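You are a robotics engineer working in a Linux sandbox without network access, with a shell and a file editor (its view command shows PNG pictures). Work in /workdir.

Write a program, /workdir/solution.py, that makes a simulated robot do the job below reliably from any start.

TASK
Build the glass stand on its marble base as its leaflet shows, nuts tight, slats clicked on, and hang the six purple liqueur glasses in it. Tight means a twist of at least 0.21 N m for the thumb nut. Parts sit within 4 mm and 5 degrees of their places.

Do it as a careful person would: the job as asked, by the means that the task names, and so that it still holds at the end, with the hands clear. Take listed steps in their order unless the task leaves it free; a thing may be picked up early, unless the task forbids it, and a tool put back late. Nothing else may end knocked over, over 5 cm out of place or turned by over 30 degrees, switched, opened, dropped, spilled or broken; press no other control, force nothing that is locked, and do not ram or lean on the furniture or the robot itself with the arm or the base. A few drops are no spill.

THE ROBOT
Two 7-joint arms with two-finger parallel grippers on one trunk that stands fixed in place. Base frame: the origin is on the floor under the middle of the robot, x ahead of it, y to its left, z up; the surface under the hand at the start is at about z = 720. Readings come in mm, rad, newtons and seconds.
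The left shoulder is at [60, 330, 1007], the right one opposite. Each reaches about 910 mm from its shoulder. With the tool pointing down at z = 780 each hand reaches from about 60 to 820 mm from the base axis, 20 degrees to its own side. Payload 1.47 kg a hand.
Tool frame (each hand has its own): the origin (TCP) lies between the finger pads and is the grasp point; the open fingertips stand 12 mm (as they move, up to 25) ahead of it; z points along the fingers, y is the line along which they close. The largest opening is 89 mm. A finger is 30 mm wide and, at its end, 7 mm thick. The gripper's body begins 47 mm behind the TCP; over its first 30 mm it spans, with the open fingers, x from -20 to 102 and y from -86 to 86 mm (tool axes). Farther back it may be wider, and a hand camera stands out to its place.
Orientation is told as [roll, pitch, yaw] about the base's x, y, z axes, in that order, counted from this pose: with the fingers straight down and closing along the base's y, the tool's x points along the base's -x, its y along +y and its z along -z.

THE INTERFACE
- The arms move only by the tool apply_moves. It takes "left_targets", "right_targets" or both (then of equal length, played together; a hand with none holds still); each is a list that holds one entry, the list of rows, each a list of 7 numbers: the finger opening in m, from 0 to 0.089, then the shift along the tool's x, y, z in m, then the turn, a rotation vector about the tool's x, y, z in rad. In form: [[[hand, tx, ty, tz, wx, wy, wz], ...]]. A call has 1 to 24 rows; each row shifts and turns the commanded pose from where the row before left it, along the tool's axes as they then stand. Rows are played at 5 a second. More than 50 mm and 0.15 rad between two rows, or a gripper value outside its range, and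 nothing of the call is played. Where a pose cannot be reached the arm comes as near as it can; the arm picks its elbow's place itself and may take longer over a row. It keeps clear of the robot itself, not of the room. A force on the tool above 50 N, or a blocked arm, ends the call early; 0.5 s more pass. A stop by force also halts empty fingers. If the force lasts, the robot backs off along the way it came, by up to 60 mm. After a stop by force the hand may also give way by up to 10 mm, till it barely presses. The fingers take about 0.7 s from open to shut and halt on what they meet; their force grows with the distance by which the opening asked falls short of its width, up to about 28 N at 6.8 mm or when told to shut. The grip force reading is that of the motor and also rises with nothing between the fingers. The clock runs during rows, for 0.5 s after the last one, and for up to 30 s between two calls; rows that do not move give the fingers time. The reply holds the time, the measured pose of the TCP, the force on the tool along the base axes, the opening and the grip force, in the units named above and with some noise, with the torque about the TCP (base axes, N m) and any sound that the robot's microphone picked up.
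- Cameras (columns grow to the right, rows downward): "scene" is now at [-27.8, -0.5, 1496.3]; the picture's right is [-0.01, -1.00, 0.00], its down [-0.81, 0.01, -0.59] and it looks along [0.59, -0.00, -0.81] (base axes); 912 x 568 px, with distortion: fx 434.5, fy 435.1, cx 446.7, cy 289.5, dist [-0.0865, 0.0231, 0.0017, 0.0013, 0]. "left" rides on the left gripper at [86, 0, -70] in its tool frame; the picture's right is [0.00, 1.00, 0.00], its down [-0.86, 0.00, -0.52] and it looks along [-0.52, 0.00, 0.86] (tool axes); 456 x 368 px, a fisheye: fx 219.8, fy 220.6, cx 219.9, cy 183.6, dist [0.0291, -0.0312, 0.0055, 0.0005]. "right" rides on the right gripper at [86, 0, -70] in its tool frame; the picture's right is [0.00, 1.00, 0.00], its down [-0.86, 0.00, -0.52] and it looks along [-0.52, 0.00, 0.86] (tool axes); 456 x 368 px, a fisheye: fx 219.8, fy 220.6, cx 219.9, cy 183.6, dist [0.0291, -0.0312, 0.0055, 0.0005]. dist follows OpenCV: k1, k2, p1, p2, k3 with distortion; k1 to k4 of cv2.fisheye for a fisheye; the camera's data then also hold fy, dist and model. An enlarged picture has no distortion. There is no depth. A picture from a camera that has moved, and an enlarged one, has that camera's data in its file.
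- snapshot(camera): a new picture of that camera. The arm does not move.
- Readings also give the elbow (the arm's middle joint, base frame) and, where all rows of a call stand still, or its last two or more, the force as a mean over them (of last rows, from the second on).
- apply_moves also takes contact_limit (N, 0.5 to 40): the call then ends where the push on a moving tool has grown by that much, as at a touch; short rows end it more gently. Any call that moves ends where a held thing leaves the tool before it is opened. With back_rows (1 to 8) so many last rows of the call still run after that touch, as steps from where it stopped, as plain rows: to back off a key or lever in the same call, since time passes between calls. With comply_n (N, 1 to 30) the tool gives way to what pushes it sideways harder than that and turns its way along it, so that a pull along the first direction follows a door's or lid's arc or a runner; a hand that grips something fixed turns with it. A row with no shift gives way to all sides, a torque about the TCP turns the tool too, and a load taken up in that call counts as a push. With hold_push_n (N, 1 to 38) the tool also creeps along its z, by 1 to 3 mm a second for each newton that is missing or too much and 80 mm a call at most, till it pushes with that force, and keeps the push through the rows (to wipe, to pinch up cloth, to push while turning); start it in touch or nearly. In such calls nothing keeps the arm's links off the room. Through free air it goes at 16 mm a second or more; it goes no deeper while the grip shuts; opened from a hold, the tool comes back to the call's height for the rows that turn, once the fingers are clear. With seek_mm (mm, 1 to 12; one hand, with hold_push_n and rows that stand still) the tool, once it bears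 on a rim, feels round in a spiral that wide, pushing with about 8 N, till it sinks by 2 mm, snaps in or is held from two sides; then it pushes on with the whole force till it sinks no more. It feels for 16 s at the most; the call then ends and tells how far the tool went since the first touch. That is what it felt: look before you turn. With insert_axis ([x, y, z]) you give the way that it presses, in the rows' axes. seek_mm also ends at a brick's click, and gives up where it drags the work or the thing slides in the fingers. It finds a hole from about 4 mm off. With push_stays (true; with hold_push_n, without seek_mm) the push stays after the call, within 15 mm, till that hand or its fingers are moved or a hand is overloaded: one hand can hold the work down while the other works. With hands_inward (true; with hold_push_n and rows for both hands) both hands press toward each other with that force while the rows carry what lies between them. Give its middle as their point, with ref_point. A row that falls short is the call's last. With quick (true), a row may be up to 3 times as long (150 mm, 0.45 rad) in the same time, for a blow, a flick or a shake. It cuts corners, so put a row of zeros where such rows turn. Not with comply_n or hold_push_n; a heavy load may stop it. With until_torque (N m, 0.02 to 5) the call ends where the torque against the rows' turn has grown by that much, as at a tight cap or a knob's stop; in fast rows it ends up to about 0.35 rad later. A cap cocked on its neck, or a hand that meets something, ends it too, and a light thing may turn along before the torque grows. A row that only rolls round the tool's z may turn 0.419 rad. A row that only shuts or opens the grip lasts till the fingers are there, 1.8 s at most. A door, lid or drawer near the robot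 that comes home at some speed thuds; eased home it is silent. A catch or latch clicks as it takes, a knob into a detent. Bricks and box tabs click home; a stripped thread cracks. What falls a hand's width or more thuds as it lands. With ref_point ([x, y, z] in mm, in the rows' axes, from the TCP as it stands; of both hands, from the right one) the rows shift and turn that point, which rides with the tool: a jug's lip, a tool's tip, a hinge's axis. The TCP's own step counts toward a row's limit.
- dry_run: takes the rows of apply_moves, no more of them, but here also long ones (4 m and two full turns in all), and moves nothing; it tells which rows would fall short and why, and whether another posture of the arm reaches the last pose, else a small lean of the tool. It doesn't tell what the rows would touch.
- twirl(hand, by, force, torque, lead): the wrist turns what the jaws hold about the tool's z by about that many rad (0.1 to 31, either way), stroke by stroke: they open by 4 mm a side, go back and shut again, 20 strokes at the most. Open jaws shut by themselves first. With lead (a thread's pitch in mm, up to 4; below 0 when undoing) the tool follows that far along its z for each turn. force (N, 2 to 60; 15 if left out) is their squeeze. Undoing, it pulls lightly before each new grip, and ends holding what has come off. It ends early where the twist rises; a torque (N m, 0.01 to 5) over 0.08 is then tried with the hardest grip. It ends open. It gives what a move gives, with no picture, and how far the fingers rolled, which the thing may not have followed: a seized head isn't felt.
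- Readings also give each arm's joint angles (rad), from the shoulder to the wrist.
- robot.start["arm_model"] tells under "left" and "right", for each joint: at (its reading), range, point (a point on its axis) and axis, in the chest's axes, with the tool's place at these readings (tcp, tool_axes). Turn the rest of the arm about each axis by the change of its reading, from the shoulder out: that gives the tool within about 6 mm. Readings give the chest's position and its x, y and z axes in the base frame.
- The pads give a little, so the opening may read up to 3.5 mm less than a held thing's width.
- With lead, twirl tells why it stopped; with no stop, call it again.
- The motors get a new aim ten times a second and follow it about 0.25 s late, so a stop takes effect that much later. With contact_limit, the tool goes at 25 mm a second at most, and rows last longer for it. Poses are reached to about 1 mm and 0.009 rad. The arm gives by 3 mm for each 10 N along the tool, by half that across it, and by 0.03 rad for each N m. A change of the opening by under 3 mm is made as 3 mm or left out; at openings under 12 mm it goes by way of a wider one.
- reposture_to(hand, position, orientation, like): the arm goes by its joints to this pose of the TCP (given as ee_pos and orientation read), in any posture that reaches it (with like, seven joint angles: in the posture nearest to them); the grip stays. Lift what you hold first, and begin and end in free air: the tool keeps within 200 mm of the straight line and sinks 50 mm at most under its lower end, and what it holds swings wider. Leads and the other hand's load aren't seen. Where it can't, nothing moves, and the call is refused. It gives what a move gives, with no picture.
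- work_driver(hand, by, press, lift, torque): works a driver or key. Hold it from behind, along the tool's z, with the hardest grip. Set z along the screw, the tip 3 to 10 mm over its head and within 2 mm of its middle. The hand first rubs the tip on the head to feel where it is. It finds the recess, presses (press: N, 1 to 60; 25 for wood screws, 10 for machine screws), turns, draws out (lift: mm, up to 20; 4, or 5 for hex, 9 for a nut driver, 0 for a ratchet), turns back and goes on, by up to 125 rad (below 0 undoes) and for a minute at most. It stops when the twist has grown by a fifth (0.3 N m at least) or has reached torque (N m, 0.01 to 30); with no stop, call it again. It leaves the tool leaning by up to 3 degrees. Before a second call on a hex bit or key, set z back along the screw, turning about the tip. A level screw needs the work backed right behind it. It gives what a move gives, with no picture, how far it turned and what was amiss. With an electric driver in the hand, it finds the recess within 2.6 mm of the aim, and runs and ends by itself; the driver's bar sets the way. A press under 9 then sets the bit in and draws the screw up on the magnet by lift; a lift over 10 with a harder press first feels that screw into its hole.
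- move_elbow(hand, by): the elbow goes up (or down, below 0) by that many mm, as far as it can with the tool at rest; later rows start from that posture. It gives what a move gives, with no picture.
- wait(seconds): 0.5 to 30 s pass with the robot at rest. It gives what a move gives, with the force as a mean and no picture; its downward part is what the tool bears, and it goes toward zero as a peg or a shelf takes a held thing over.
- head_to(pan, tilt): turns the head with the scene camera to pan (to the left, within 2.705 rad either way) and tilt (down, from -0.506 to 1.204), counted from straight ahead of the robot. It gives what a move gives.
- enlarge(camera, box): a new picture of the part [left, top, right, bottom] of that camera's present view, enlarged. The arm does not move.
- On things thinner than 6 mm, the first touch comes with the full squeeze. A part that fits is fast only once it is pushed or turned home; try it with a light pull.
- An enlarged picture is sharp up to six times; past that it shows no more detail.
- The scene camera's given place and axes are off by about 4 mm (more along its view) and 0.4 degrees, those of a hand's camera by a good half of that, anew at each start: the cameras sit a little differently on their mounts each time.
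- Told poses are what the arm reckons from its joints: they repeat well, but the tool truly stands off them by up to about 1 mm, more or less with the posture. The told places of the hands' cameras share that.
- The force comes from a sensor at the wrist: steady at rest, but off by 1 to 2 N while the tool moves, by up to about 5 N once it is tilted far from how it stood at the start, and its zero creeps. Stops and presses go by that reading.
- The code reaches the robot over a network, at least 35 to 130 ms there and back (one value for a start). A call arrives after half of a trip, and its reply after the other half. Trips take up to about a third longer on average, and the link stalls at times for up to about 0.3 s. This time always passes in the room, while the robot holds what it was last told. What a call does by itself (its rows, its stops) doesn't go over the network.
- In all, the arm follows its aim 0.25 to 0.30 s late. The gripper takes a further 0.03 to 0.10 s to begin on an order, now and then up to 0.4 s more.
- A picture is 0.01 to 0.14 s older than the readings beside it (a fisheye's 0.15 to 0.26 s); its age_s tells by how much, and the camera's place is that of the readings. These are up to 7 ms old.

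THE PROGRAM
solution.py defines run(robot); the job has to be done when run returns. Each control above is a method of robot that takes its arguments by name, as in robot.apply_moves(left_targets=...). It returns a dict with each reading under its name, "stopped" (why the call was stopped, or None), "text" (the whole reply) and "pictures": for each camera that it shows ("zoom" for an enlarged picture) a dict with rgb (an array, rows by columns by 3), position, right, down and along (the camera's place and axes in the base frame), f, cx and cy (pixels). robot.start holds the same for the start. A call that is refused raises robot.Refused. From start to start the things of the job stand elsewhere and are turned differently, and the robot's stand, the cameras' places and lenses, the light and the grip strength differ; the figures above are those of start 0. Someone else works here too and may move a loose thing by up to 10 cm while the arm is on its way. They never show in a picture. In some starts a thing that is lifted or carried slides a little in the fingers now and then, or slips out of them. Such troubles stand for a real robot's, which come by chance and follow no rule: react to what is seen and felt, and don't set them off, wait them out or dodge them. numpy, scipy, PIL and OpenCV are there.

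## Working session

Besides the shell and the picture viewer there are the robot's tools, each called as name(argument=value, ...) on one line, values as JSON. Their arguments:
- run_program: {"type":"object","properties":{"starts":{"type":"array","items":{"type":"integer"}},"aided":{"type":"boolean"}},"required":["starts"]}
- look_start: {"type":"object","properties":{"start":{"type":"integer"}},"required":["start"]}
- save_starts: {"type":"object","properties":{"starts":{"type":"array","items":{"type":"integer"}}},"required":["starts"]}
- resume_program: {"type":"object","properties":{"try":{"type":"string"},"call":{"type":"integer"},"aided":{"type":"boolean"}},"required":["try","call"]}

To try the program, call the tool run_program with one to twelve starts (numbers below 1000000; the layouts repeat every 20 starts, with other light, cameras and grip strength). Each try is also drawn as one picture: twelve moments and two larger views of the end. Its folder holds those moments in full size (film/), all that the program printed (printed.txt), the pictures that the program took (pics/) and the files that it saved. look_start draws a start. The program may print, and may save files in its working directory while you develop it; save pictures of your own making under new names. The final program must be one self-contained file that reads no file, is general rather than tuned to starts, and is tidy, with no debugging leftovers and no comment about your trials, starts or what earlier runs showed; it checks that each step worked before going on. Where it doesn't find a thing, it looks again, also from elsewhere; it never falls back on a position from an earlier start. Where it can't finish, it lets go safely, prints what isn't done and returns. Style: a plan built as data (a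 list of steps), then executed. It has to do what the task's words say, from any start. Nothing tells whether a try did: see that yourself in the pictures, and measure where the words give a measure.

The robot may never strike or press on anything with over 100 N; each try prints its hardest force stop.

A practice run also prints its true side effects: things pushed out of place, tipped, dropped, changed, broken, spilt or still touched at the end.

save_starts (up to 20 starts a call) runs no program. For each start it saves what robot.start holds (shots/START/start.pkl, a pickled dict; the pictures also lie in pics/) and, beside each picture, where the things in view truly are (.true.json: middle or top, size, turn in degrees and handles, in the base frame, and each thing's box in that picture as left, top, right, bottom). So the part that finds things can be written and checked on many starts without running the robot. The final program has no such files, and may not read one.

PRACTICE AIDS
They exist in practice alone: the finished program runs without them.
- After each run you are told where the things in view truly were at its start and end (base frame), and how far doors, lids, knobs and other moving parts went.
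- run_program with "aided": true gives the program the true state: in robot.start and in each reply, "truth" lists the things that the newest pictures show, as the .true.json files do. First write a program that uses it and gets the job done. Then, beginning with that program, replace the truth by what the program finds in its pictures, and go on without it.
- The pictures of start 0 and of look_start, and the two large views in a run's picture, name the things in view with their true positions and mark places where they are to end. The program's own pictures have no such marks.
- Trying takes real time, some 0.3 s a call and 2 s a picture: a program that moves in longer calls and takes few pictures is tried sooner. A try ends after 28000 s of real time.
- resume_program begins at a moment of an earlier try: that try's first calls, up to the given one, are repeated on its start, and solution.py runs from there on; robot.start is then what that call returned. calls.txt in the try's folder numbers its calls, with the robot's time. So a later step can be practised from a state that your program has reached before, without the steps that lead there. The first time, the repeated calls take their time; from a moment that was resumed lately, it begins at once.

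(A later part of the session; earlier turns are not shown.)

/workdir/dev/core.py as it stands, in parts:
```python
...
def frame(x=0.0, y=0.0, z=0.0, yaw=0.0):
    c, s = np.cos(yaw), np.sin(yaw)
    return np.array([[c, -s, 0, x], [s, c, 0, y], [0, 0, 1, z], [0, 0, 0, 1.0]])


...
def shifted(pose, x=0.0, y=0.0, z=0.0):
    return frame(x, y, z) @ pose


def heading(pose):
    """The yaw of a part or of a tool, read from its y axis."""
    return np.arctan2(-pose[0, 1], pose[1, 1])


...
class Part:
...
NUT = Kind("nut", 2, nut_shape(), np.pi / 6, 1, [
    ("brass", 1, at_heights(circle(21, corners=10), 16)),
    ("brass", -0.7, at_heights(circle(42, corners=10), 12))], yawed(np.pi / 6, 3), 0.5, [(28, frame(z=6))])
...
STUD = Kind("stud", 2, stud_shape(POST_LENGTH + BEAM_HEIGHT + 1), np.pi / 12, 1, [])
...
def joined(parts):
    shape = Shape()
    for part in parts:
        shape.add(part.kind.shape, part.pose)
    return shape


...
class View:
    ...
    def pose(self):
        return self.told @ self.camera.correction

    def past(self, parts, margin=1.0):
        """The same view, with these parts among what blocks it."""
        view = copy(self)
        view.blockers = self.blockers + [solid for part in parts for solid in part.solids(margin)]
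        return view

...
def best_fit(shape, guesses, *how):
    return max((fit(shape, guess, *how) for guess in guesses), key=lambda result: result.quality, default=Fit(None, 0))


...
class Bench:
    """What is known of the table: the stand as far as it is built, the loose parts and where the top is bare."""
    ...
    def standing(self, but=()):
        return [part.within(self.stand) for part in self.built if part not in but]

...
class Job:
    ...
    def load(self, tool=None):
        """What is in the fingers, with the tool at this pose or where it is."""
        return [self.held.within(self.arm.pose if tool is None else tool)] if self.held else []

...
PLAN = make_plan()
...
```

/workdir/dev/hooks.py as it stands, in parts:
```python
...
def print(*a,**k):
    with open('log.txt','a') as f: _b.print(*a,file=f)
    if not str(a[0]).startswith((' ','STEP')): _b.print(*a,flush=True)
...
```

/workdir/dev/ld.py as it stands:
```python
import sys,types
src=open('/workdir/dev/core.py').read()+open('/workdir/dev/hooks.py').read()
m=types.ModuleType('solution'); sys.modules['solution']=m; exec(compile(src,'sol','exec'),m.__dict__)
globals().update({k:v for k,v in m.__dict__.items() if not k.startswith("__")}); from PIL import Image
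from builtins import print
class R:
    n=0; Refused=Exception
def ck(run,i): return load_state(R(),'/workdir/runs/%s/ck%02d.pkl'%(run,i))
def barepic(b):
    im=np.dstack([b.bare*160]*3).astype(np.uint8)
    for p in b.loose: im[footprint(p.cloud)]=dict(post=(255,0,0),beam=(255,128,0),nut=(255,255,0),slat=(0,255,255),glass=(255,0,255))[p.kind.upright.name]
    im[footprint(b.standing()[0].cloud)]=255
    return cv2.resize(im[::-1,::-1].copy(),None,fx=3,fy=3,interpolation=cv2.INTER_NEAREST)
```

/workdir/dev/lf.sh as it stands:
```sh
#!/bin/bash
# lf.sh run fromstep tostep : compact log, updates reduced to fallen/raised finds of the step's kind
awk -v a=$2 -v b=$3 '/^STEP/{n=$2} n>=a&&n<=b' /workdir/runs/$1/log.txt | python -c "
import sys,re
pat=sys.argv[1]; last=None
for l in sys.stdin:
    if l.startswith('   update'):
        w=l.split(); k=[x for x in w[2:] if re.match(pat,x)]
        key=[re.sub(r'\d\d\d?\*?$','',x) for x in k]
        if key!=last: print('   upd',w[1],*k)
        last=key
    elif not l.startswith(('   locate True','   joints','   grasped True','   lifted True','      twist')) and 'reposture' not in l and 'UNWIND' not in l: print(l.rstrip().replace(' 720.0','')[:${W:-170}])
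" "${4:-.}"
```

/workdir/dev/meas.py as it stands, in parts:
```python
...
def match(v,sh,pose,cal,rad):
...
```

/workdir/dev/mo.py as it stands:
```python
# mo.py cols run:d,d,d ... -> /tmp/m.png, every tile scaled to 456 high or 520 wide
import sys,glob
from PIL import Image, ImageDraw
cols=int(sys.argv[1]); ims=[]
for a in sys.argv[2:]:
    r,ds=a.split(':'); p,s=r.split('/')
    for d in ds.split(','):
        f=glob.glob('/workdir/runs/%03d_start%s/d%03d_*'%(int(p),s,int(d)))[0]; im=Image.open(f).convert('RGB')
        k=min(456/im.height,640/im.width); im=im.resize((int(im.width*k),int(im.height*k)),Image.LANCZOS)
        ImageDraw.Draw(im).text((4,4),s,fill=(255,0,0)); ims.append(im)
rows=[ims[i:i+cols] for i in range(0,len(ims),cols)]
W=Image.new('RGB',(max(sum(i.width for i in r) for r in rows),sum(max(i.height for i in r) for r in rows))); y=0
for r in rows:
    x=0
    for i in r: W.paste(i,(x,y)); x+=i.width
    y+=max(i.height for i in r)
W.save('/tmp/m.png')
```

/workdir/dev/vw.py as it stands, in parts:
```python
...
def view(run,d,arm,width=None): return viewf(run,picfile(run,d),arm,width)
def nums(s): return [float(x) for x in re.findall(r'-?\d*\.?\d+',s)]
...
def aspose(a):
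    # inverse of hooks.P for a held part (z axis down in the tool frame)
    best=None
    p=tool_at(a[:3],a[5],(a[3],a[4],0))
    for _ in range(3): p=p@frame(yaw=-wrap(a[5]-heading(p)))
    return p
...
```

```bash
cd /workdir; W=150 dev/lf.sh 040_start232 3 12 '^xx' 2>/dev/null | grep -E "STEP|measure|seated|LODGED 0|hold=|cont=|Trying|DROP" | cut -c1-140 | head -60; cd dev; python mo.py 3 40/232:133,205,200
```

```text
STEP 3 stand the far post in its socket  call 32 t 58 real 115
      #61  cont=4 [653.7, -18.9, 868.1] F [-0.7, -0.4, 0.3] w 24.0 | row 4 (left hand): TOUCH |
      #62  hold=12 seek=3 [655.5, -18.0, 849.4] F [-0.2, -0.1, 0.8] w 24.0 | row 8 (left hand): it sank and bears again, or is held from two
   seated  (655.5 -18.0 849.4|-.001 -.012 .060) home (654.1 -18.7 848.2|0.005 -.020 .062)
      #63  hold=12 [655.7, -18.3, 849.5] F [-4.6, 2.8, 11.8] w 24.0 |  |
   measure (654.5 -18.4 740.0|0 0 .060) -> (654.0 -18.3 740.7|-.005 .012 .053) q0.71 d[19]
STEP 4 stand the near post in its socket  call 67 t 116 real 174
      #100  cont=4 [417.8, -33.0, 868.1] F [-0.4, -0.3, -0.6] w 24.0 | row 4 (left hand): TOUCH |
      #101  hold=12 seek=3 [419.4, -32.6, 848.2] F [-2.8, 0.4, 9.1] w 24.0 |  | the left tool went since the first touch: [0.3, 0.8, -1.3]
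   seated  (419.4 -32.6 848.2|-.007 -.020 .052) home (418.3 -32.8 848.1|-.002 -.020 .059)
      #102  hold=12 [419.5, -32.8, 848.1] F [-3.4, 1.3, 10.8] w 24.0 |  |
   measure (418.5 -32.6 740.0|0 0 .059) -> (418.0 -32.8 741.2|-.001 .009 .068) q0.78 d[27]
STEP 5 lay the beam on the studs  call 106 t 186 real 268
DROP beam rise at [ 567. -150.  907.] stand [  23. -126.  187.]
Trying to lay the beam on the studs: the beam slipped out of the fingers.
      #179  cont=4 [539.5, -24.6, 881.6] F [-0.4, -0.4, 0.8] w 24.0 | row 13 (right hand): TOUCH |
      #182  hold=10 seek=3 [541.3, -26.4, 881.8] F [-2.6, 0.2, 6.7] w 24.0 |  | the right tool went since the first touch: [2.0, -1.7, 0.6]
      #185  hold=1 [541.7, -26.7, 881.8] F [-1.1, 0.3, 1.6] w 24.0 |  |
      #191  cont=4 [538.0, -25.2, 880.9] F [-0.6, 0.1, -0.1] w 24.0 | row 13 (right hand): TOUCH |
   seated  (538.0 -25.2 880.9|-.004 .016 .064) home (538.4 -25.4 879.0|-.004 .021 .066)
      #192  hold=10 [538.3, -24.9, 880.9] F [-1.7, -0.7, 8.8] w 24.0 |  |
   measure (537.6 -25.7 852.0|0 0 .066) -> (537.7 -25.4 853.3|0.004 -.010 .063) q0.92 d[48]
STEP 6 set the far nut on its stud  call 196 t 419 real 1216
DROP nut hover at [655. -19. 902.] stand [118.  -0. 182.]
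Trying to set the far nut on its stud: the nut slipped out of the fingers.
   LODGED 0.95 (1.2 0.8 9.0|0.006 .010 -.010) q0.97 d[60]
      #251  hold=4 [655.5, -19.2, 909.2] F [-0.8, -0.6, 3.7] w 28.1 |  |
STEP 7 tighten the far nut  call 253 t 517 real 1370
   measure (653.5 -19.0 870.0|0 0 .059) -> (654.9 -18.8 871.9|0.002 -.008 -.069) q0.99 d[62]
STEP 8 set the near nut on its stud  call 306 t 629 real 1500
DROP nut rise at [423. 292. 866.] stand [-94. 324. 146.]
Trying to set the near nut on its stud: the nut slipped out of the fingers.
      #401  cont=4 [419.1, -32.6, 908.0] F [-0.7, 0.7, 0.5] w 28.1 | row 6 (left hand): TOUCH |
   seated  (419.1 -32.6 908.0|0 -.002 .064) home (419.5 -32.6 900.1|0.001 -.003 .067)
      #402  hold=4 [419.3, -33.0, 908.0] F [-1.4, 1.0, 3.7] w 28.1 |  |
STEP 9 tighten the near nut  call 404 t 787 real 1718
   measure (419.3 -32.4 870.0|0 0 .063) -> (420.0 -31.1 870.3|0.004 -.002 -0.113) q0.99 d[86]
STEP 10 click on slat 1  call 466 t 914 real 1860
      #500  cont=4 [615.8, -19.7, 906.9] F [0.3, -0.1, -0.1] w 24.0 | row 7 (right hand): TOUCH |
      #503  hold=12 seek=3 [616.0, -20.5, 906.6] F [1.0, 1.6, 0.3] w 24.0 |  | the right tool went since the first touch: [-0.1, -1.1, 0.1]
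   seated  (616.0 -20.5 906.6|-.011 -.001 .058) home (615.8 -20.0 902.9|-.004 0 .061)
      #504  hold=12 [616.0, -20.6, 905.8] F [-0.3, 1.3, 11.3] w 24.0 |  |
      #505  hold=20 [615.7, -19.6, 904.7] F [-6.3, -1.1, 19.7] w 24.0 |  | heard: snap
   measure (614.6 -20.3 870.0|0 0 .063) -> (615.1 -20.2 872.3|0.004 -.007 .070) q0.92 d[95]
STEP 11 click on slat 2  call 509 t 988 real 1942
      #541  cont=4 [564.0, -22.8, 906.1] F [-0.2, -0.9, 0.2] w 24.0 | row 7 (right hand): TOUCH |
      #544  hold=12 seek=3 [563.5, -25.1, 904.8] F [0.0, -0.3, 0.1] w 24.0 | row 8 (right hand): it sank and bears again, or is held from tw
   seated  (563.5 -25.1 904.8|0.020 -.009 .058) home (563.4 -23.1 902.1|0.003 .001 .061)
   measure (562.6 -23.3 870.0|0 0 .064) -> (563.4 -24.4 872.0|0.011 -.005 .060) q0.93 d[104]
STEP 12 click on slat 3  call 548 t 1045 real 2008
      #579  cont=4 [511.1, -27.1, 906.1] F [0.3, -0.1, 0.2] w 24.0 | row 8 (right hand): TOUCH |
   seated  (511.1 -27.1 906.1|0.004 -.007 .063) home (510.8 -27.7 902.4|0.004 -.005 .061)
      #580  hold=12 [511.0, -26.3, 904.7] F [-4.5, -1.6, 11.5] w 24.0 |  | heard: snap
   measure (510.7 -27.6 870.0|0 0 .063) -> (511.4 -26.4 871.9|0.005 -.005 .067) q0.95 d[112]
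```

View /tmp/m.png

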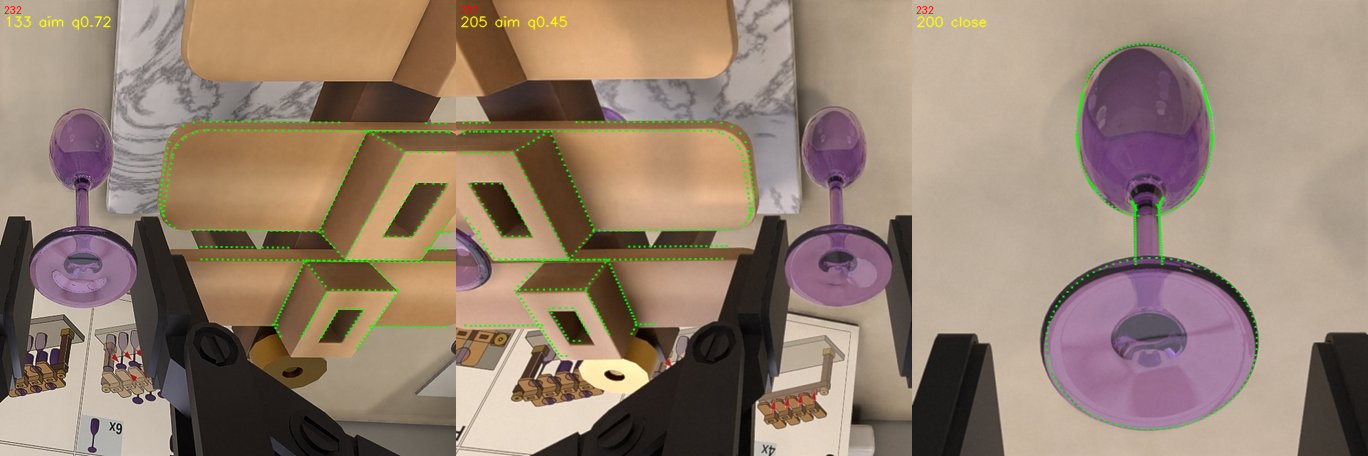

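```bash
cd /workdir/dev; cat > t33.py <<'EOF'
from vw import *
import sys,os,pickle
os.chdir('/tmp'); out=[]
fs=sorted(glob.glob('/workdir/runs/03[69]_*/log.txt')+glob.glob('/workdir/runs/040_start23[24579]/log.txt'))
for f in fs[int(sys.argv[1])::2]:
    run=f.split('/')[-2]; cur=None
    for l in open(f):
        if l.startswith('STEP'): i=int(l.split()[1])
        m=re.match(r'   grasp (\w+) ',l)
        if m: arm=m[1]
        m=re.match(r'   hold  \((.*?)\) -> \((.*?)\)',l)
        if m: hold=aspose(nums(m[2]))
        m=re.match(r'   aim  \((.*?)\) -> \((.*?)\) q([\d.]+) d\[(.*)\]',l)
        if m and PLAN[i].way:
            step=PLAN[i]; k=step.part.kind; a=nums(m[1]); b=Bench(); b.built+=[s.part for s in PLAN[:i] if s.way]; vs=[]
            for d in m[4].split(','):
                v,tool=view(run,int(d),arm,k.grips[0][0]); vs.append(v.past([Part(k,tool@hold)]))
            res=[]
            for fz in (.4,1.,2.):
                b.stand=frame(a[0],a[1],720,a[2])
                for guides,search in zip(step.guides,(5,1.5)):
                    clear=[v.past([p for p in b.standing(guides) if guides[0].kind is not STUD],.5) for v in vs]
                    r=best_fit(joined(guides),[shifted(b.stand,*tool[:2,0]*s*search) for s in (0,.6,-.6)],clear,(search,search,fz*search/5,0,0,0 if k is NUT else .01),search)
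                    if r.quality>.4: b.stand=frame(*r.pose[:2,3],720 if fz<.5 else r.pose[2,3],heading(r.pose))
                res.append([*(b.stand@step.part.pose)[:2,3],b.stand[2,3]-720,r.quality])
            cur=dict(run=run,i=i,k=k.name,res=np.array(res),tool=tool); out.append(cur)
        m=re.search(r'cont=4 \[(.*?)\]',l)
        if m and cur is not None and 'first' not in cur: cur['first']=nums(m[1])[2]
        m=re.match(r'   seated .*?\((.*?)\) home \((.*?)\)',l)
        if m and 'first' in cur: cur['h']=cur['first']-nums(m[2])[2]-step.touch
        m=re.match(r'   measure \((.*?)\) -> \((.*?)\)',l)
        if m and cur and 'meas' not in cur and i in (cur['i'],cur['i']+(cur['k']=='nut')): cur['meas']=nums(m[2])[:2]
pickle.dump(out,open('/tmp/aim%s.pkl'%sys.argv[1],'wb'))
EOF
time (python t33.py 0 > /tmp/o0 2>&1 & python t33.py 1 > /tmp/o1 2>&1; wait); cat /tmp/o0 /tmp/o1; cat > /tmp/sum.py <<'EOF'
import pickle,numpy as np
np.set_printoptions(precision=2,suppress=True,linewidth=170)
o=sum((pickle.load(open('/tmp/aim%d.pkl'%i,'rb')) for i in (0,1)),[])
for k in ('post','beam','nut','slat','glass'):
    c=[x for x in o if x['k']==k and 'h' in x and x['h']<4.4]; m=[x for x in o if x['k']==k and 'meas' in x]
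    for j in range(3):
        r=np.array([x['h']-x['res'][j,2] for x in c]); e=np.array([x['tool'][:2,:2].T@(x['meas']-x['res'][j,:2]) for x in m])
        print(k,j,len(c),'h resid mean %.2f sd %.2f min %.1f max %.1f'%(r.mean(),r.std(),r.min(),r.max()),'q min %.2f'%min(x['res'][j,3] for x in c),'xy',e.mean(0),e.std(0),abs(e).max(0))
for x in o:
    if x['run'].endswith('205') and x['k']=='nut' or x['run'].endswith('232') and x['i'] in (14,17): print(x['run'],x['i'],round(x.get('h',0),1),x['res'].ravel(),x.get('meas'))
EOF
python /tmp/sum.py
```

```text
post 0 41 h resid mean 0.10 sd 0.40 min -0.6 max 1.7 q min 0.92 xy [0.19 0.19] [0.33 0.29] [1.09 1.  ]
post 1 41 h resid mean -0.31 sd 0.33 min -0.7 max 0.9 q min 0.93 xy [0.08 0.19] [0.32 0.29] [0.91 1.01]
post 2 41 h resid mean -0.55 sd 0.33 min -1.1 max 0.7 q min 0.93 xy [-0.01  0.19] [0.34 0.29] [1.14 1.01]
beam 0 29 h resid mean 0.27 sd 0.77 min -1.6 max 2.6 q min 0.70 xy [-0.7   0.35] [0.35 0.53] [1.32 1.17]
beam 1 29 h resid mean -0.39 sd 0.55 min -1.5 max 1.4 q min 0.70 xy [-0.67  0.28] [0.42 0.54] [1.36 1.03]
beam 2 29 h resid mean -0.87 sd 0.45 min -1.8 max -0.1 q min 0.74 xy [-0.66  0.22] [0.42 0.53] [1.41 1.09]
nut 0 54 h resid mean -0.44 sd 0.44 min -1.7 max 0.4 q min 0.70 xy [-0.15  0.51] [0.59 0.48] [1.71 2.12]
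nut 1 54 h resid mean -0.42 sd 0.30 min -1.5 max 0.1 q min 0.68 xy [-0.15  0.51] [0.52 0.48] [1.27 2.13]
nut 2 54 h resid mean -0.44 sd 0.36 min -1.4 max 0.5 q min 0.67 xy [-0.19  0.51] [0.53 0.48] [1.39 2.13]
slat 0 106 h resid mean 0.26 sd 0.73 min -1.4 max 2.7 q min 0.79 xy [-0.31  0.05] [0.27 0.36] [1.26 1.24]
slat 1 106 h resid mean 0.39 sd 0.56 min -0.7 max 2.3 q min 0.80 xy [-0.3   0.05] [0.27 0.36] [1.28 1.23]
slat 2 106 h resid mean 0.56 sd 0.51 min -0.5 max 2.3 q min 0.80 xy [-0.26  0.05] [0.26 0.36] [1.31 1.24]
glass 0 171 h resid mean 0.31 sd 1.28 min -6.9 max 4.0 q min 0.44 xy [ 0.39 -0.15] [0.72 0.72] [1.8  1.98]
glass 1 171 h resid mean 0.09 sd 1.03 min -6.1 max 2.4 q min 0.78 xy [ 0.34 -0.12] [0.71 0.72] [1.78 2.38]
glass 2 171 h resid mean 0.06 sd 1.00 min -6.0 max 2.1 q min 0.80 xy [ 0.32 -0.11] [0.72 0.73] [1.75 2.48]
040_start232 14 3.3 [591.26 -67.     0.     0.73 590.95 -67.66   0.93   0.81 590.81 -67.95   1.19   0.82] None
040_start232 14 3.1 [591.66 -67.42   0.     0.67 591.28 -68.25   1.15   0.82 591.17 -68.48   1.36   0.84] None
040_start232 14 2.7 [591.6  -67.44   0.     0.69 591.26 -68.19   1.11   0.84 591.11 -68.46   1.35   0.85] None
040_start232 14 2.3 [591.39 -67.86   0.     0.75 591.09 -68.49   0.96   0.86 591.03 -68.62   1.09   0.87] [590.9, -67.3]
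040_start232 17 3.7 [587.4   23.72   0.     0.44 586.24  25.66   2.25   0.81 585.99  25.96   2.62   0.87] None
040_start232 17 4.0 [586.84  24.     0.     0.45 585.9   25.88   2.13   0.83 585.7   26.11   2.43   0.89] None
040_start232 17 0 [587.05  23.62   0.     0.46 586.11  25.57   2.15   0.83 585.92  25.82   2.48   0.88] None
040_start232 17 0 [587.35  21.05   0.     0.47 586.49  23.12   2.18   0.8  586.3   23.39   2.5    0.86] None
036_start205 6 7.4 [644.67 -27.04   0.     0.81 644.12 -27.01   0.84   0.93 643.32 -26.93   1.99   0.98] None
036_start205 6 7.4 [644.63 -26.8    0.     0.82 644.21 -26.74   0.68   0.9  643.45 -26.65   1.68   0.96] None
036_start205 6 7.6 [644.61 -27.07   0.     0.86 644.09 -27.     0.74   0.92 643.46 -26.93   1.73   0.97] None
036_start205 6 7.9 [644.71 -27.2    0.     0.87 644.17 -27.13   0.84   0.92 643.61 -27.07   1.72   0.96] None
036_start205 6 7.3 [644.59 -27.15   0.     0.87 644.15 -27.09   0.72   0.93 643.69 -27.04   1.44   0.96] [642.9, -26.8]
036_start205 8 0.4 [407.29  -4.72   0.     0.82 406.95  -4.69   0.42   0.85 406.82  -4.67   0.61   0.87] [407.1, -3.7]
real	1m47.566s
user	3m16.708s
sys	0m2.072s
```

```bash
cd /workdir; ls; wc -l src/*; cat dev/build.sh; cat dev/ed.py
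```

```text
__pycache__
data
dev
pics
runs
shots
solution.py
src
start0
view
  456 src/a_geometry.py
  294 src/b_vision.py
  158 src/c_arm.py
  245 src/d_bench.py
  691 src/e_job.py
 1844 total
#!/bin/bash
# build.sh [dev files...]  -> /workdir/solution.py ; always also dev/core.py
cd /workdir; cat src/*.py > dev/core.py
if [ -n "$1" ]; then cat dev/core.py dev/hooks.py "$@" > solution.py; else cp dev/core.py solution.py; fi
python -m py_compile solution.py
class Ed:
    def __init__(s,p): s.p='/workdir/src/'+p; s.s=open(s.p).read()
    def rep(s,a,b):
        assert s.s.count(a)==1,(s.s.count(a),a); s.s=s.s.replace(a,b); s.save(); return s
    def between(s,a,b,new):
        i=s.s.index(a); j=s.s.index(b,i+1) if b else len(s.s); s.s=s.s[:i]+new+s.s[j:]; s.save(); return s
    def save(s): open(s.p,'w').write(s.s)
A,B,C,D,E=[Ed(f) for f in ('a_geometry.py','b_vision.py','c_arm.py','d_bench.py','e_job.py')]
```

```bash
cd /workdir; cat src/e_job.py | head -420
```

```text
# -------------------------------------------------------------------------------------------- the job

CRUISE = 905.0         # the hand and its load travel above this height
ATTEMPTS = 5
TWIST_AIM, TWIST_LEAST = 0.32, 0.26      # N m on a nut; the lesser will do where the fingers slip round it
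HEAVIEST = 1.5         # N; no single part weighs as much
FIRM_HOLD = (0.5, 0.5, 0.5, 0.005, 0.005, 0.005)
SLIDING_HOLD = (0.6, 0.3, 3.0, 0.005, 0.05, 0.005)


@dataclass(eq=False)
class Step:
    """One step of the plan. Offsets are from the part's place, in the stand's axes."""
    name: str
    action: object
    part: Part = None        # in its place in the stand's frame
    guides: tuple = ()       # the built parts by which that place is measured; a second group refines it
    hover: tuple = ()        # the offset at which the part waits while the place is measured
    way: tuple = ()          # the offsets by which it then goes in, before it is lowered
    touch: float = 0.0       # how far above its place it comes to bear
    pushes: tuple = ()       # the forces, in N, with which it is pressed home, in turn till it clicks
    glances: tuple = ()      # further places to measure from, as offsets of the hand along its own axes
    play: float = PLAY       # how far the fingers open to let go


class Job:
    """Carries out the steps with one arm at a time, while the other one rests."""

    def __init__(self, robot):
        self.robot, self.bench = robot, Bench()
        self.arms = [Arm(robot, "left"), Arm(robot, "right")]
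        self.arm, self.scene = self.arms[0], Camera(robot, "scene")
        self.held, self.held_width = None, 0.0
        self.tare = 0.0        # what the wrist felt before the held part was picked up
        self.chances = 0       # how often the held part may yet be tried in its place

    def perform(self, step):
        for attempt in range(ATTEMPTS):
            try:
                if attempt:
                    self.survey()
                return step.action(self, step)
            except (Trouble, self.robot.Refused) as trouble:
                print(f"Trying to {step.name}: {trouble}.")
        raise Trouble(f"could not {step.name}")

    # Moving

    def load(self, tool=None):
        """What is in the fingers, with the tool at this pose or where it is."""
        return [self.held.within(self.arm.pose if tool is None else tool)] if self.held else []

    def check_grip(self):
        if self.held and abs(self.arm.width - self.held_width) > 4:
            kind, self.held = self.held.kind, None
            self.bench.dropped.add(kind.upright)
            self.arm.grip(self.held_width + PLAY)
            raise Trouble(f"the {kind.name} slipped out of the fingers")

    def move(self, goal, step=45.0, **options):
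        """True if the hand got there, False if it was stopped."""
        arrived = self.arm.go(goal, step, **options)
        self.check_grip()
        return arrived

    def feel_to(self, goal, limit=5.0):
        """Goes slowly where nothing should be in the way."""
        if not self.move(goal, 15, contact_limit=limit) or distance(self.arm.pose, goal) > 15:
            self.bench.bumps.append(goal)
            raise Trouble("something is in the way")

    def aloft(self, tool, floor=CRUISE):
        """The pose, raised till the hand and its load are above the floor, and leaning as the reach demands."""
        for _ in range(4):
            clouds = [carry(tool, hand_corners(36))] + [part.cloud for part in self.load(tool)]
            lowest = min(points[:, 2].min() for points in clouds)
            tool = self.arm.leaned(shifted(tool, z=max(0.0, floor - lowest)))
        return tool

    def rise(self):
        goal = self.aloft(self.arm.pose)
        if goal[2, 3] > self.arm.pose[2, 3] + 4 and not self.move(goal, 20):
            raise Trouble("the hand caught on something as it rose")

    def fly(self, goal):
        """Takes the hand up and over the goal."""
        self.rise()
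        goal = self.aloft(goal)
        self.move(goal)
        if abs(self.arm.joints[2]) > 1.2:
            self.unwind(goal)
        for _ in range(2):
            if distance(self.arm.pose, goal) > 5:
                self.move(goal)
        if distance(self.arm.pose, goal) > 15:
            raise Trouble("the arm did not get there")

    def fly_over(self, position, wrist=0.7):
        self.fly(tool_at(position, self.arm.azimuth(position) + wrist * self.arm.side))

    def unwind(self, goal):
        """Winds a turned shoulder back; that takes least room where the upper arm stands about upright."""
        arm = self.arm
        way = goal[:2, 3] - arm.shoulder[:2]
        length = np.linalg.norm(way)
        near_by = shifted(goal, *way * (np.clip(length, 400, 520) / length - 1))
        for pose in (near_by, tool_at(arm.shoulder + (410, 0, 90), 0.7 * arm.side)):
            self.move(self.aloft(pose, CRUISE + 90))
            try:
                return arm.unwind()
            except self.robot.Refused:
                print("The arm finds no room here to change its posture.")

    def park(self):
        if apart(self.arm.pose, self.arm.rest) > 20:
            self.fly(self.arm.rest)

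    def use(self, arm):
        if arm is not self.arm:
            self.park()
            self.arm = arm

    # Looking

    def scene_view(self, xs, ys):
        return self.scene.enlarge(camera_pose(self.scene.lens), at_heights(lattice(xs, ys), TABLE, TABLE + 110))

    def survey(self):
        """Finds the stand and the loose parts anew with the scene camera, then the stand from close by."""
        self.park()
        bench, whole = self.bench, self.scene_view((250, 850), (-380, 480))
        seen = bench.locate(whole, spot(whole, BASE, (520, 50), 280)[:3])
        rough = frame(500, 30, TABLE) if bench.stand is None else bench.stand
        views = [whole] + [self.scene_view(rough[0, 3] + np.array((-260, 300)), rough[1, 3] + np.array(ys))
                           for ys in ((-440, 0), (0, 400))]
        self.fly_over(carry(rough, (-POST_X / 2, 0, 220 if seen else 330)))
        view = self.arm.look(around(rough[:3, 3], 190 if seen else 320)).past(self.load())
        if not bench.locate(view, spot(view, BASE, rough[:3, 3], 60 if seen else 200)[:3]):
            raise Trouble("the marble base is not to be seen")
        if seen:
            self.scene.correction = inverse(whole.told) @ bench.stand @ inverse(rough) @ whole.pose
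        for view in views:
            bench.update(view, bench.stand[:3, 3], 440)

    def look_round(self, position, radius=150.0):
        view = self.arm.look(around(position, radius, TABLE, TABLE + 60))
        self.bench.update(view.past(self.load()), position, radius)

    def search(self, kind):
        """Looks over the whole bench with the hand cameras till a loose part of this kind turns up."""
        x, y = self.bench.stand[:2, 3]
        self.bench.dropped.add(kind)
        for side, ahead in product((190, -230, 0, 340, -380), (-140, 120)):
            position = np.array([max(x + ahead, 280), y + side, TABLE + 290])
            self.use(self.arms[int(position[1] < 0)])
            self.arm.grip(89)
            self.fly_over(position)
            self.look_round(position, 190)
            if any(part.kind.upright is kind for part in self.bench.loose):
                return
        self.bench.mistaken.clear()
        raise Trouble(f"no loose {kind.name} is to be seen")

    def check_hold(self, view):
        """Measures how the part sits in the fingers, also after it has slid."""
        self.check_grip()
        (part,), tool, view = self.load(), self.arm.pose, view.past(self.bench.standing())
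        shape, axes, pads = part.kind.shape, tool[:3, :3], carry(inverse(self.held.pose), (0, 0, 15))
        sliding = np.add(SLIDING_HOLD, (0, 0, 0, 0.035 * (part.kind is GLASS), 0, 0))

        def slides(pose, steps=np.r_[np.diag(sliding)[2:5], -np.diag(sliding)[2:5]]):
            return [nudged(pose, np.r_[axes @ step[:3], axes @ step[3:]], pads) for step in steps]

        best = firm = fit(shape, part.pose, [view], FIRM_HOLD, 2, axes, pads)
        guesses = [part.pose]
        if firm.quality < max(0.75, 0.92 * self.held.quality):
            steps = product([0], [0], (0, 4, 8, 12), [0], np.linspace(-0.2, 0.2, 9), [0])
            guesses = slides(part.pose, np.array(list(steps)))
        slid = climb(shape, guesses, [view], sliding, 3, axes, pads, beside=slides)
        if slid.quality > firm.quality + 0.05:
            best = slid
        if best.quality < 0.8 * part.kind.sure:
            raise Trouble(f"the {part.kind.name} does not sit in the fingers as it should")
        self.held = Part(part.kind, inverse(tool) @ best.pose, best.quality)

    def measure(self, part):
        """Where a part is that should be in its place."""
        kind, placed = part.kind, part.within(self.bench.stand)
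        view = self.arm.look(placed.cloud).past(self.bench.standing([part]), 0)
        guesses = variants(NUT, placed.pose) if kind is NUT else [placed.pose]
        return best_fit(kind.shape, guesses, [view], (2, 2, 1.5, 0.02, 0.02, 0.1 * (kind is not GLASS)), 4)

    def lodged(self, part):
        """Looks from two sides for a dropped part that lies in or on this one's place, straight or askew."""
        kind, place, views = part.kind, self.bench.stand @ part.pose, []
        above = carry(place, (0, 0, kind.height + 70))
        self.use(min(self.arms, key=lambda arm: arm.stretch(tool_at(above, 0))))
        for wrist in (0.5, 2.0):
            self.fly_over(above, wrist)
            self.arm.grip(89)
            view = self.arm.look(around(above, kind.radius + 25, place[2, 3], above[2] - 50))
            views.append(view.past(self.bench.standing(), 0))
        tilts = [(0, 0), *circle(0.3, corners=4), *circle(0.7, corners=8)]
        guesses = [nudged(place, np.r_[0, 0, lift, tilt, 0]) for lift, tilt in product(range(0, 22, 5), tilts)]
        seen = best_fit(kind.shape, guesses, views, (4, 4, 3, 0.1, 0.1, 0.2), 5)
        seen = fit(kind.shape, seen.pose, views, (2, 2, 2, 0.05, 0.05, 0.2), 2)
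        quality = np.mean([fit(kind.shape, seen.pose, [view], (1, 1, 1, 0.01, 0.01, 0.1), 2).quality for view in views])
        return Part(kind, seen.pose, quality) if quality > 0.65 else None

    # Picking up and putting down

    def take(self, part, arms, to_build):
        """Picks the part up, or else changes what is known or what is in the way. True if it is held now."""
        grasps = self.bench.grasps(part, arms, to_build)
        if grasps:
            self.use(grasps[0].arm)
            self.fly(tool_at(grasps[0].tool[:3, 3], heading(grasps[0].tool)))
            self.look_round(part.pose[:3, 3])
            if part.kind.upright in self.bench.dropped:
                self.look_round(part.pose[:3, 3], part.kind.radius + 25)
            again = [new for new in self.bench.loose if new.kind is part.kind and same(new, part)]
            if not again:
                return False
            part = again[0]
            grasps = self.bench.grasps(part, [self.arm], to_build)
        if grasps and grasps[0].room >= LEAST_ROOM:
            return self.grasp(grasps[0]) and self.lift(30)
        if grasps and grasps[0].nearest:
            self.set_aside(grasps[0].nearest, distance_to(footprint(part.cloud)) < 110)
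        elif to_build:
            self.set_aside(part, distance_to(footprint(part.cloud)) < 40, arms)
        elif part.kind.righted:
            self.bench.reject(part)
        else:
            raise Trouble(f"the {part.kind.name} lies where no hand can take it")
        return False

    def grasp(self, grasp):
        """Looks at the part from close by and shuts the fingers on it. False if it is not there after all."""
        arm, part, kind, hold = grasp.arm, grasp.part, grasp.part.kind, grasp.hold
        back = frame(z=carry(hold, kind.shape.cloud)[:, 2].min() - fingertip(grasp.width) - 15)
        self.use(arm)
        self.fly(grasp.tool @ back)
        arm.grip(grasp.width + grasp.play)
        self.feel_to(arm.leaned(grasp.tool @ back))
        view = arm.look(part.cloud).past(self.bench.standing() + self.bench.besides(part))
        seen, self.tare = outline(view, kind, part.pose), arm.force[2]
        if seen.quality < (0.92 if kind.righted else 0.7) * kind.sure or apart(seen.pose, part.pose) > 8:
            self.bench.reject(part)
            self.rise()
            self.look_round(part.pose[:3, 3])
            return False
        self.bench.loose.remove(part)
        room = self.bench.room_meter()
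        tool = min((pose @ inverse(hold) for pose in alike(Part(kind, seen.pose))),
                   key=lambda tool: angle_between(tool, grasp.tool) + ramp(room(tool, arm.opening)[0], 6, 0))
        arm.settle(arm.leaned(tool @ back), 0.8)
        self.feel_to(tool)
        arm.settle(tool, 0.6)
        arm.grip(grasp.width - PLAY)
        self.held, self.held_width = Part(kind, inverse(arm.pose) @ tool @ hold), grasp.width
        self.chances, arm.clicked = 0, False
        self.check_grip()
        return True

    def lift(self, height):
        """Raises the held part. If more comes along than that part, sets it back, lets go and returns False."""
        arm, start = self.arm, self.arm.pose
        self.move(shifted(start, z=height), 10)
        view = arm.look(self.load()[0].cloud)
        if self.tare - arm.force[2] > HEAVIEST:
            self.move(start, 5, contact_limit=6)
            self.release()
            return False
        self.check_hold(view)
        return True

    def release(self, play=PLAY):
        self.held = None
        self.arm.grip(self.held_width + play)

    def set_aside(self, part, keep_off, arms=()):
        """Moves a loose part to a free place; with `arms`, to one where one of these can take it for building."""
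        if self.take(part, self.arms, False):
            self.put_down(keep_off, arms)

    def put_down(self, keep_off=False, arms=()):
        arm, kind = self.arm, self.held.kind
        for _ in range(3):
            part, tool = self.free_place(keep_off, arms or [arm])
            self.fly(tool)
            self.look_round(part.pose[:3, 3])
            if all(gap(part.cloud, other.solids()) > 5 for other in self.bench.loose):
                break
        else:
            raise Trouble(f"there is no free place for the {kind.name}")
        margin = 30
        try:
            self.check_hold(arm.look(self.load()[0].cloud))
            margin = 10
        except Trouble:
            if not self.held:
                raise
        tool = part.pose @ inverse(self.held.pose)
        self.feel_to(shifted(tool, z=margin))
        if self.move(shifted(tool, z=-12), 2, contact_limit=2.5):
            raise Trouble(f"the {kind.name} found nothing to stand on")
        self.release()
        self.bench.loose.append(part)
        self.move(arm.leaned(arm.pose @ frame(z=-45)), 10)

    def free_place(self, keep_off, arms):
        """A free place for the held part and the tool's pose there."""
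        bench, kind, opening, room = self.bench, self.held.kind, self.held_width + PLAY, self.bench.room_meter()
        for part in bench.free_places(kind, self.arm.pose[:3, 3], keep_off):
            if all(arm.stretch(part.pose @ building_grip(kind)) > REACH - 40 for arm in arms):
                continue
            tools = [pose @ inverse(self.held.pose) for pose in alike(part)]
            for tool in sorted(filter(self.arm.reaches, tools), key=lambda tool: strain(self.arm, tool)):
                if lean(tool) > 0.4 and bench.doubt(tool, opening) > MOST_DOUBT:
                    continue
                if room(shifted(tool, z=8), opening)[0] > 12:
                    if not kind.righted or any(grasp.room > 8 for grasp in bench.grasps(part, arms, True)):
                        return Part(kind, tool @ self.held.pose), tool
        raise Trouble(f"there is no free place for the {kind.name}")

    # The steps

    def calibrate(self, step):
        for arm in self.arms:
            arm.calibrate()

    def prepare(self, step):
        for self.arm in self.arms:
            self.park()
        self.survey()

    def builders(self, step, stand):
        """The arms that reach the step's place, and the way to it, with the stand at this pose."""
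        tools = [stand @ shifted(step.part.pose, *offset) @ building_grip(step.part.kind)
                 for offset in (step.hover, *step.way)]
        return [arm for arm in self.arms if max(map(arm.stretch, tools)) < REACH]

    def bring_near(self, step):
        """If the arm on a part's side cannot reach that part's place, pulls the base nearer by its socket."""
        bench = self.bench
        sides = {kind: self.arms[int(sum(part.pose[1, 3] - bench.stand[1, 3] for part in bench.loose
                                         if part.kind is kind) < 0)] for kind in KINDS}

        def handy(stand):
            return all(sides[step.part.kind] in self.builders(step, stand) for step in PLAN if step.way)

        for _ in range(8 if len(bench.built) < 3 else 0):
            if handy(bench.stand):
                return
            slab, edge, options = bench.standing()[0].cloud, distance_to(~ndimage.binary_fill_holes(bench.bare)), []
            for length, angle in product(range(10, 170, 5), np.linspace(-0.5, 0.5, 9)):
                way = (bench.stand @ frame(yaw=angle))[:3, 0] * -1
                shift = way * (length + 10)
                if handy(shifted(bench.stand, *(way * length))) and edge[cells(slab + shift)].min() > 5:
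                    swept = distance_to(footprint(np.r_[slab, slab + shift]))
                    gaps = [(swept[cells(part.cloud)].min(), part) for part in bench.loose]
                    cost = length + sum(60 * (space < 12) + 15 * ramp(space, 25, 10) for space, _ in gaps)
                    cost += (swept[~bench.bare] < 5).sum()
                    options.append((cost, shift, swept, [part for space, part in gaps if space < 12]))
            if not options:
                break
            _, shift, swept, blockers = min(options, key=lambda option: option[0])
            if blockers:
                self.set_aside(blockers[0], swept < 60)
            else:
                self.drag(shift)
        if not all(self.builders(step, bench.stand) for step in PLAN if step.way):
            raise Trouble("the base is still too far away")

    def drag(self, shift):
        bench, room = self.bench, self.bench.room_meter()
        socket = Part(POST, bench.stand @ frame(-POST_X, 0, SLAB_TOP + 4 + fingertip(32)))
        options = [(arm, pose @ DOWN) for arm, pose in product(self.arms, alike(socket)) if arm.reaches(pose @ DOWN)]
        arm, tool = min(options, key=lambda option: strain(*option) - 0.5 * min(
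            room(shifted(option[1], *(share * shift + [0, 0, 30])), 44)[0] for share in (0, 0.5, 1)).clip(None, 20))
        self.use(arm)
        self.fly(tool)
        arm.grip(44)
        before = bench.stand
        if not bench.locate(arm.look(around(tool[:3, 3], 150))) or apart(before, bench.stand) > 4:
            raise Trouble("the base is not where it was")
        self.feel_to(bench.stand @ inverse(before) @ tool)
        arm.grip(22)
        if abs(arm.width - 32) < 3:
            self.move(shifted(arm.pose, *shift), 4)
        arm.grip(44)
        guess = frame(*(arm.pose[:3, 3] - tool[:3, 3]) * [1, 1, 0]) @ bench.stand
        self.rise()
        if not bench.locate(arm.look(around(guess[:3, 3], 170)), [guess]):
            raise Trouble("the base did not follow")

    def fetch(self, step):
        """Picks up a part for the step, first righting it, and clearing its way and whatever hems it in."""
        bench, kind = self.bench, step.part.kind
        for _ in range(12):
            arms = self.builders(step, bench.stand)
            if not arms:
                self.bring_near(step)
                continue
            parts = [part for part in bench.loose if part.kind.upright is kind]
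            if not parts:
                self.search(kind)
                continue
            lane = [solid for offset in (step.hover, (0, 0, 0))
                    for solid in kind.shape.solids_at(bench.stand @ shifted(step.part.pose, *offset))]
            blockers = [part for part in bench.loose if gap(part.cloud, lane) < 8]

            def cost(part):
                grasps = bench.grasps(part, arms, True)
                sideways = abs(carry(inverse(bench.stand), part.pose[:3, 3])[1])
                doubt = ramp(part.quality / part.kind.sure, 1.3, 1)
                return ((grasps[0].cost if grasps else 60) + sideways / 15 + 20 * doubt + 15 * (part.kind is not kind)
                        - 100 * (part in blockers))
```

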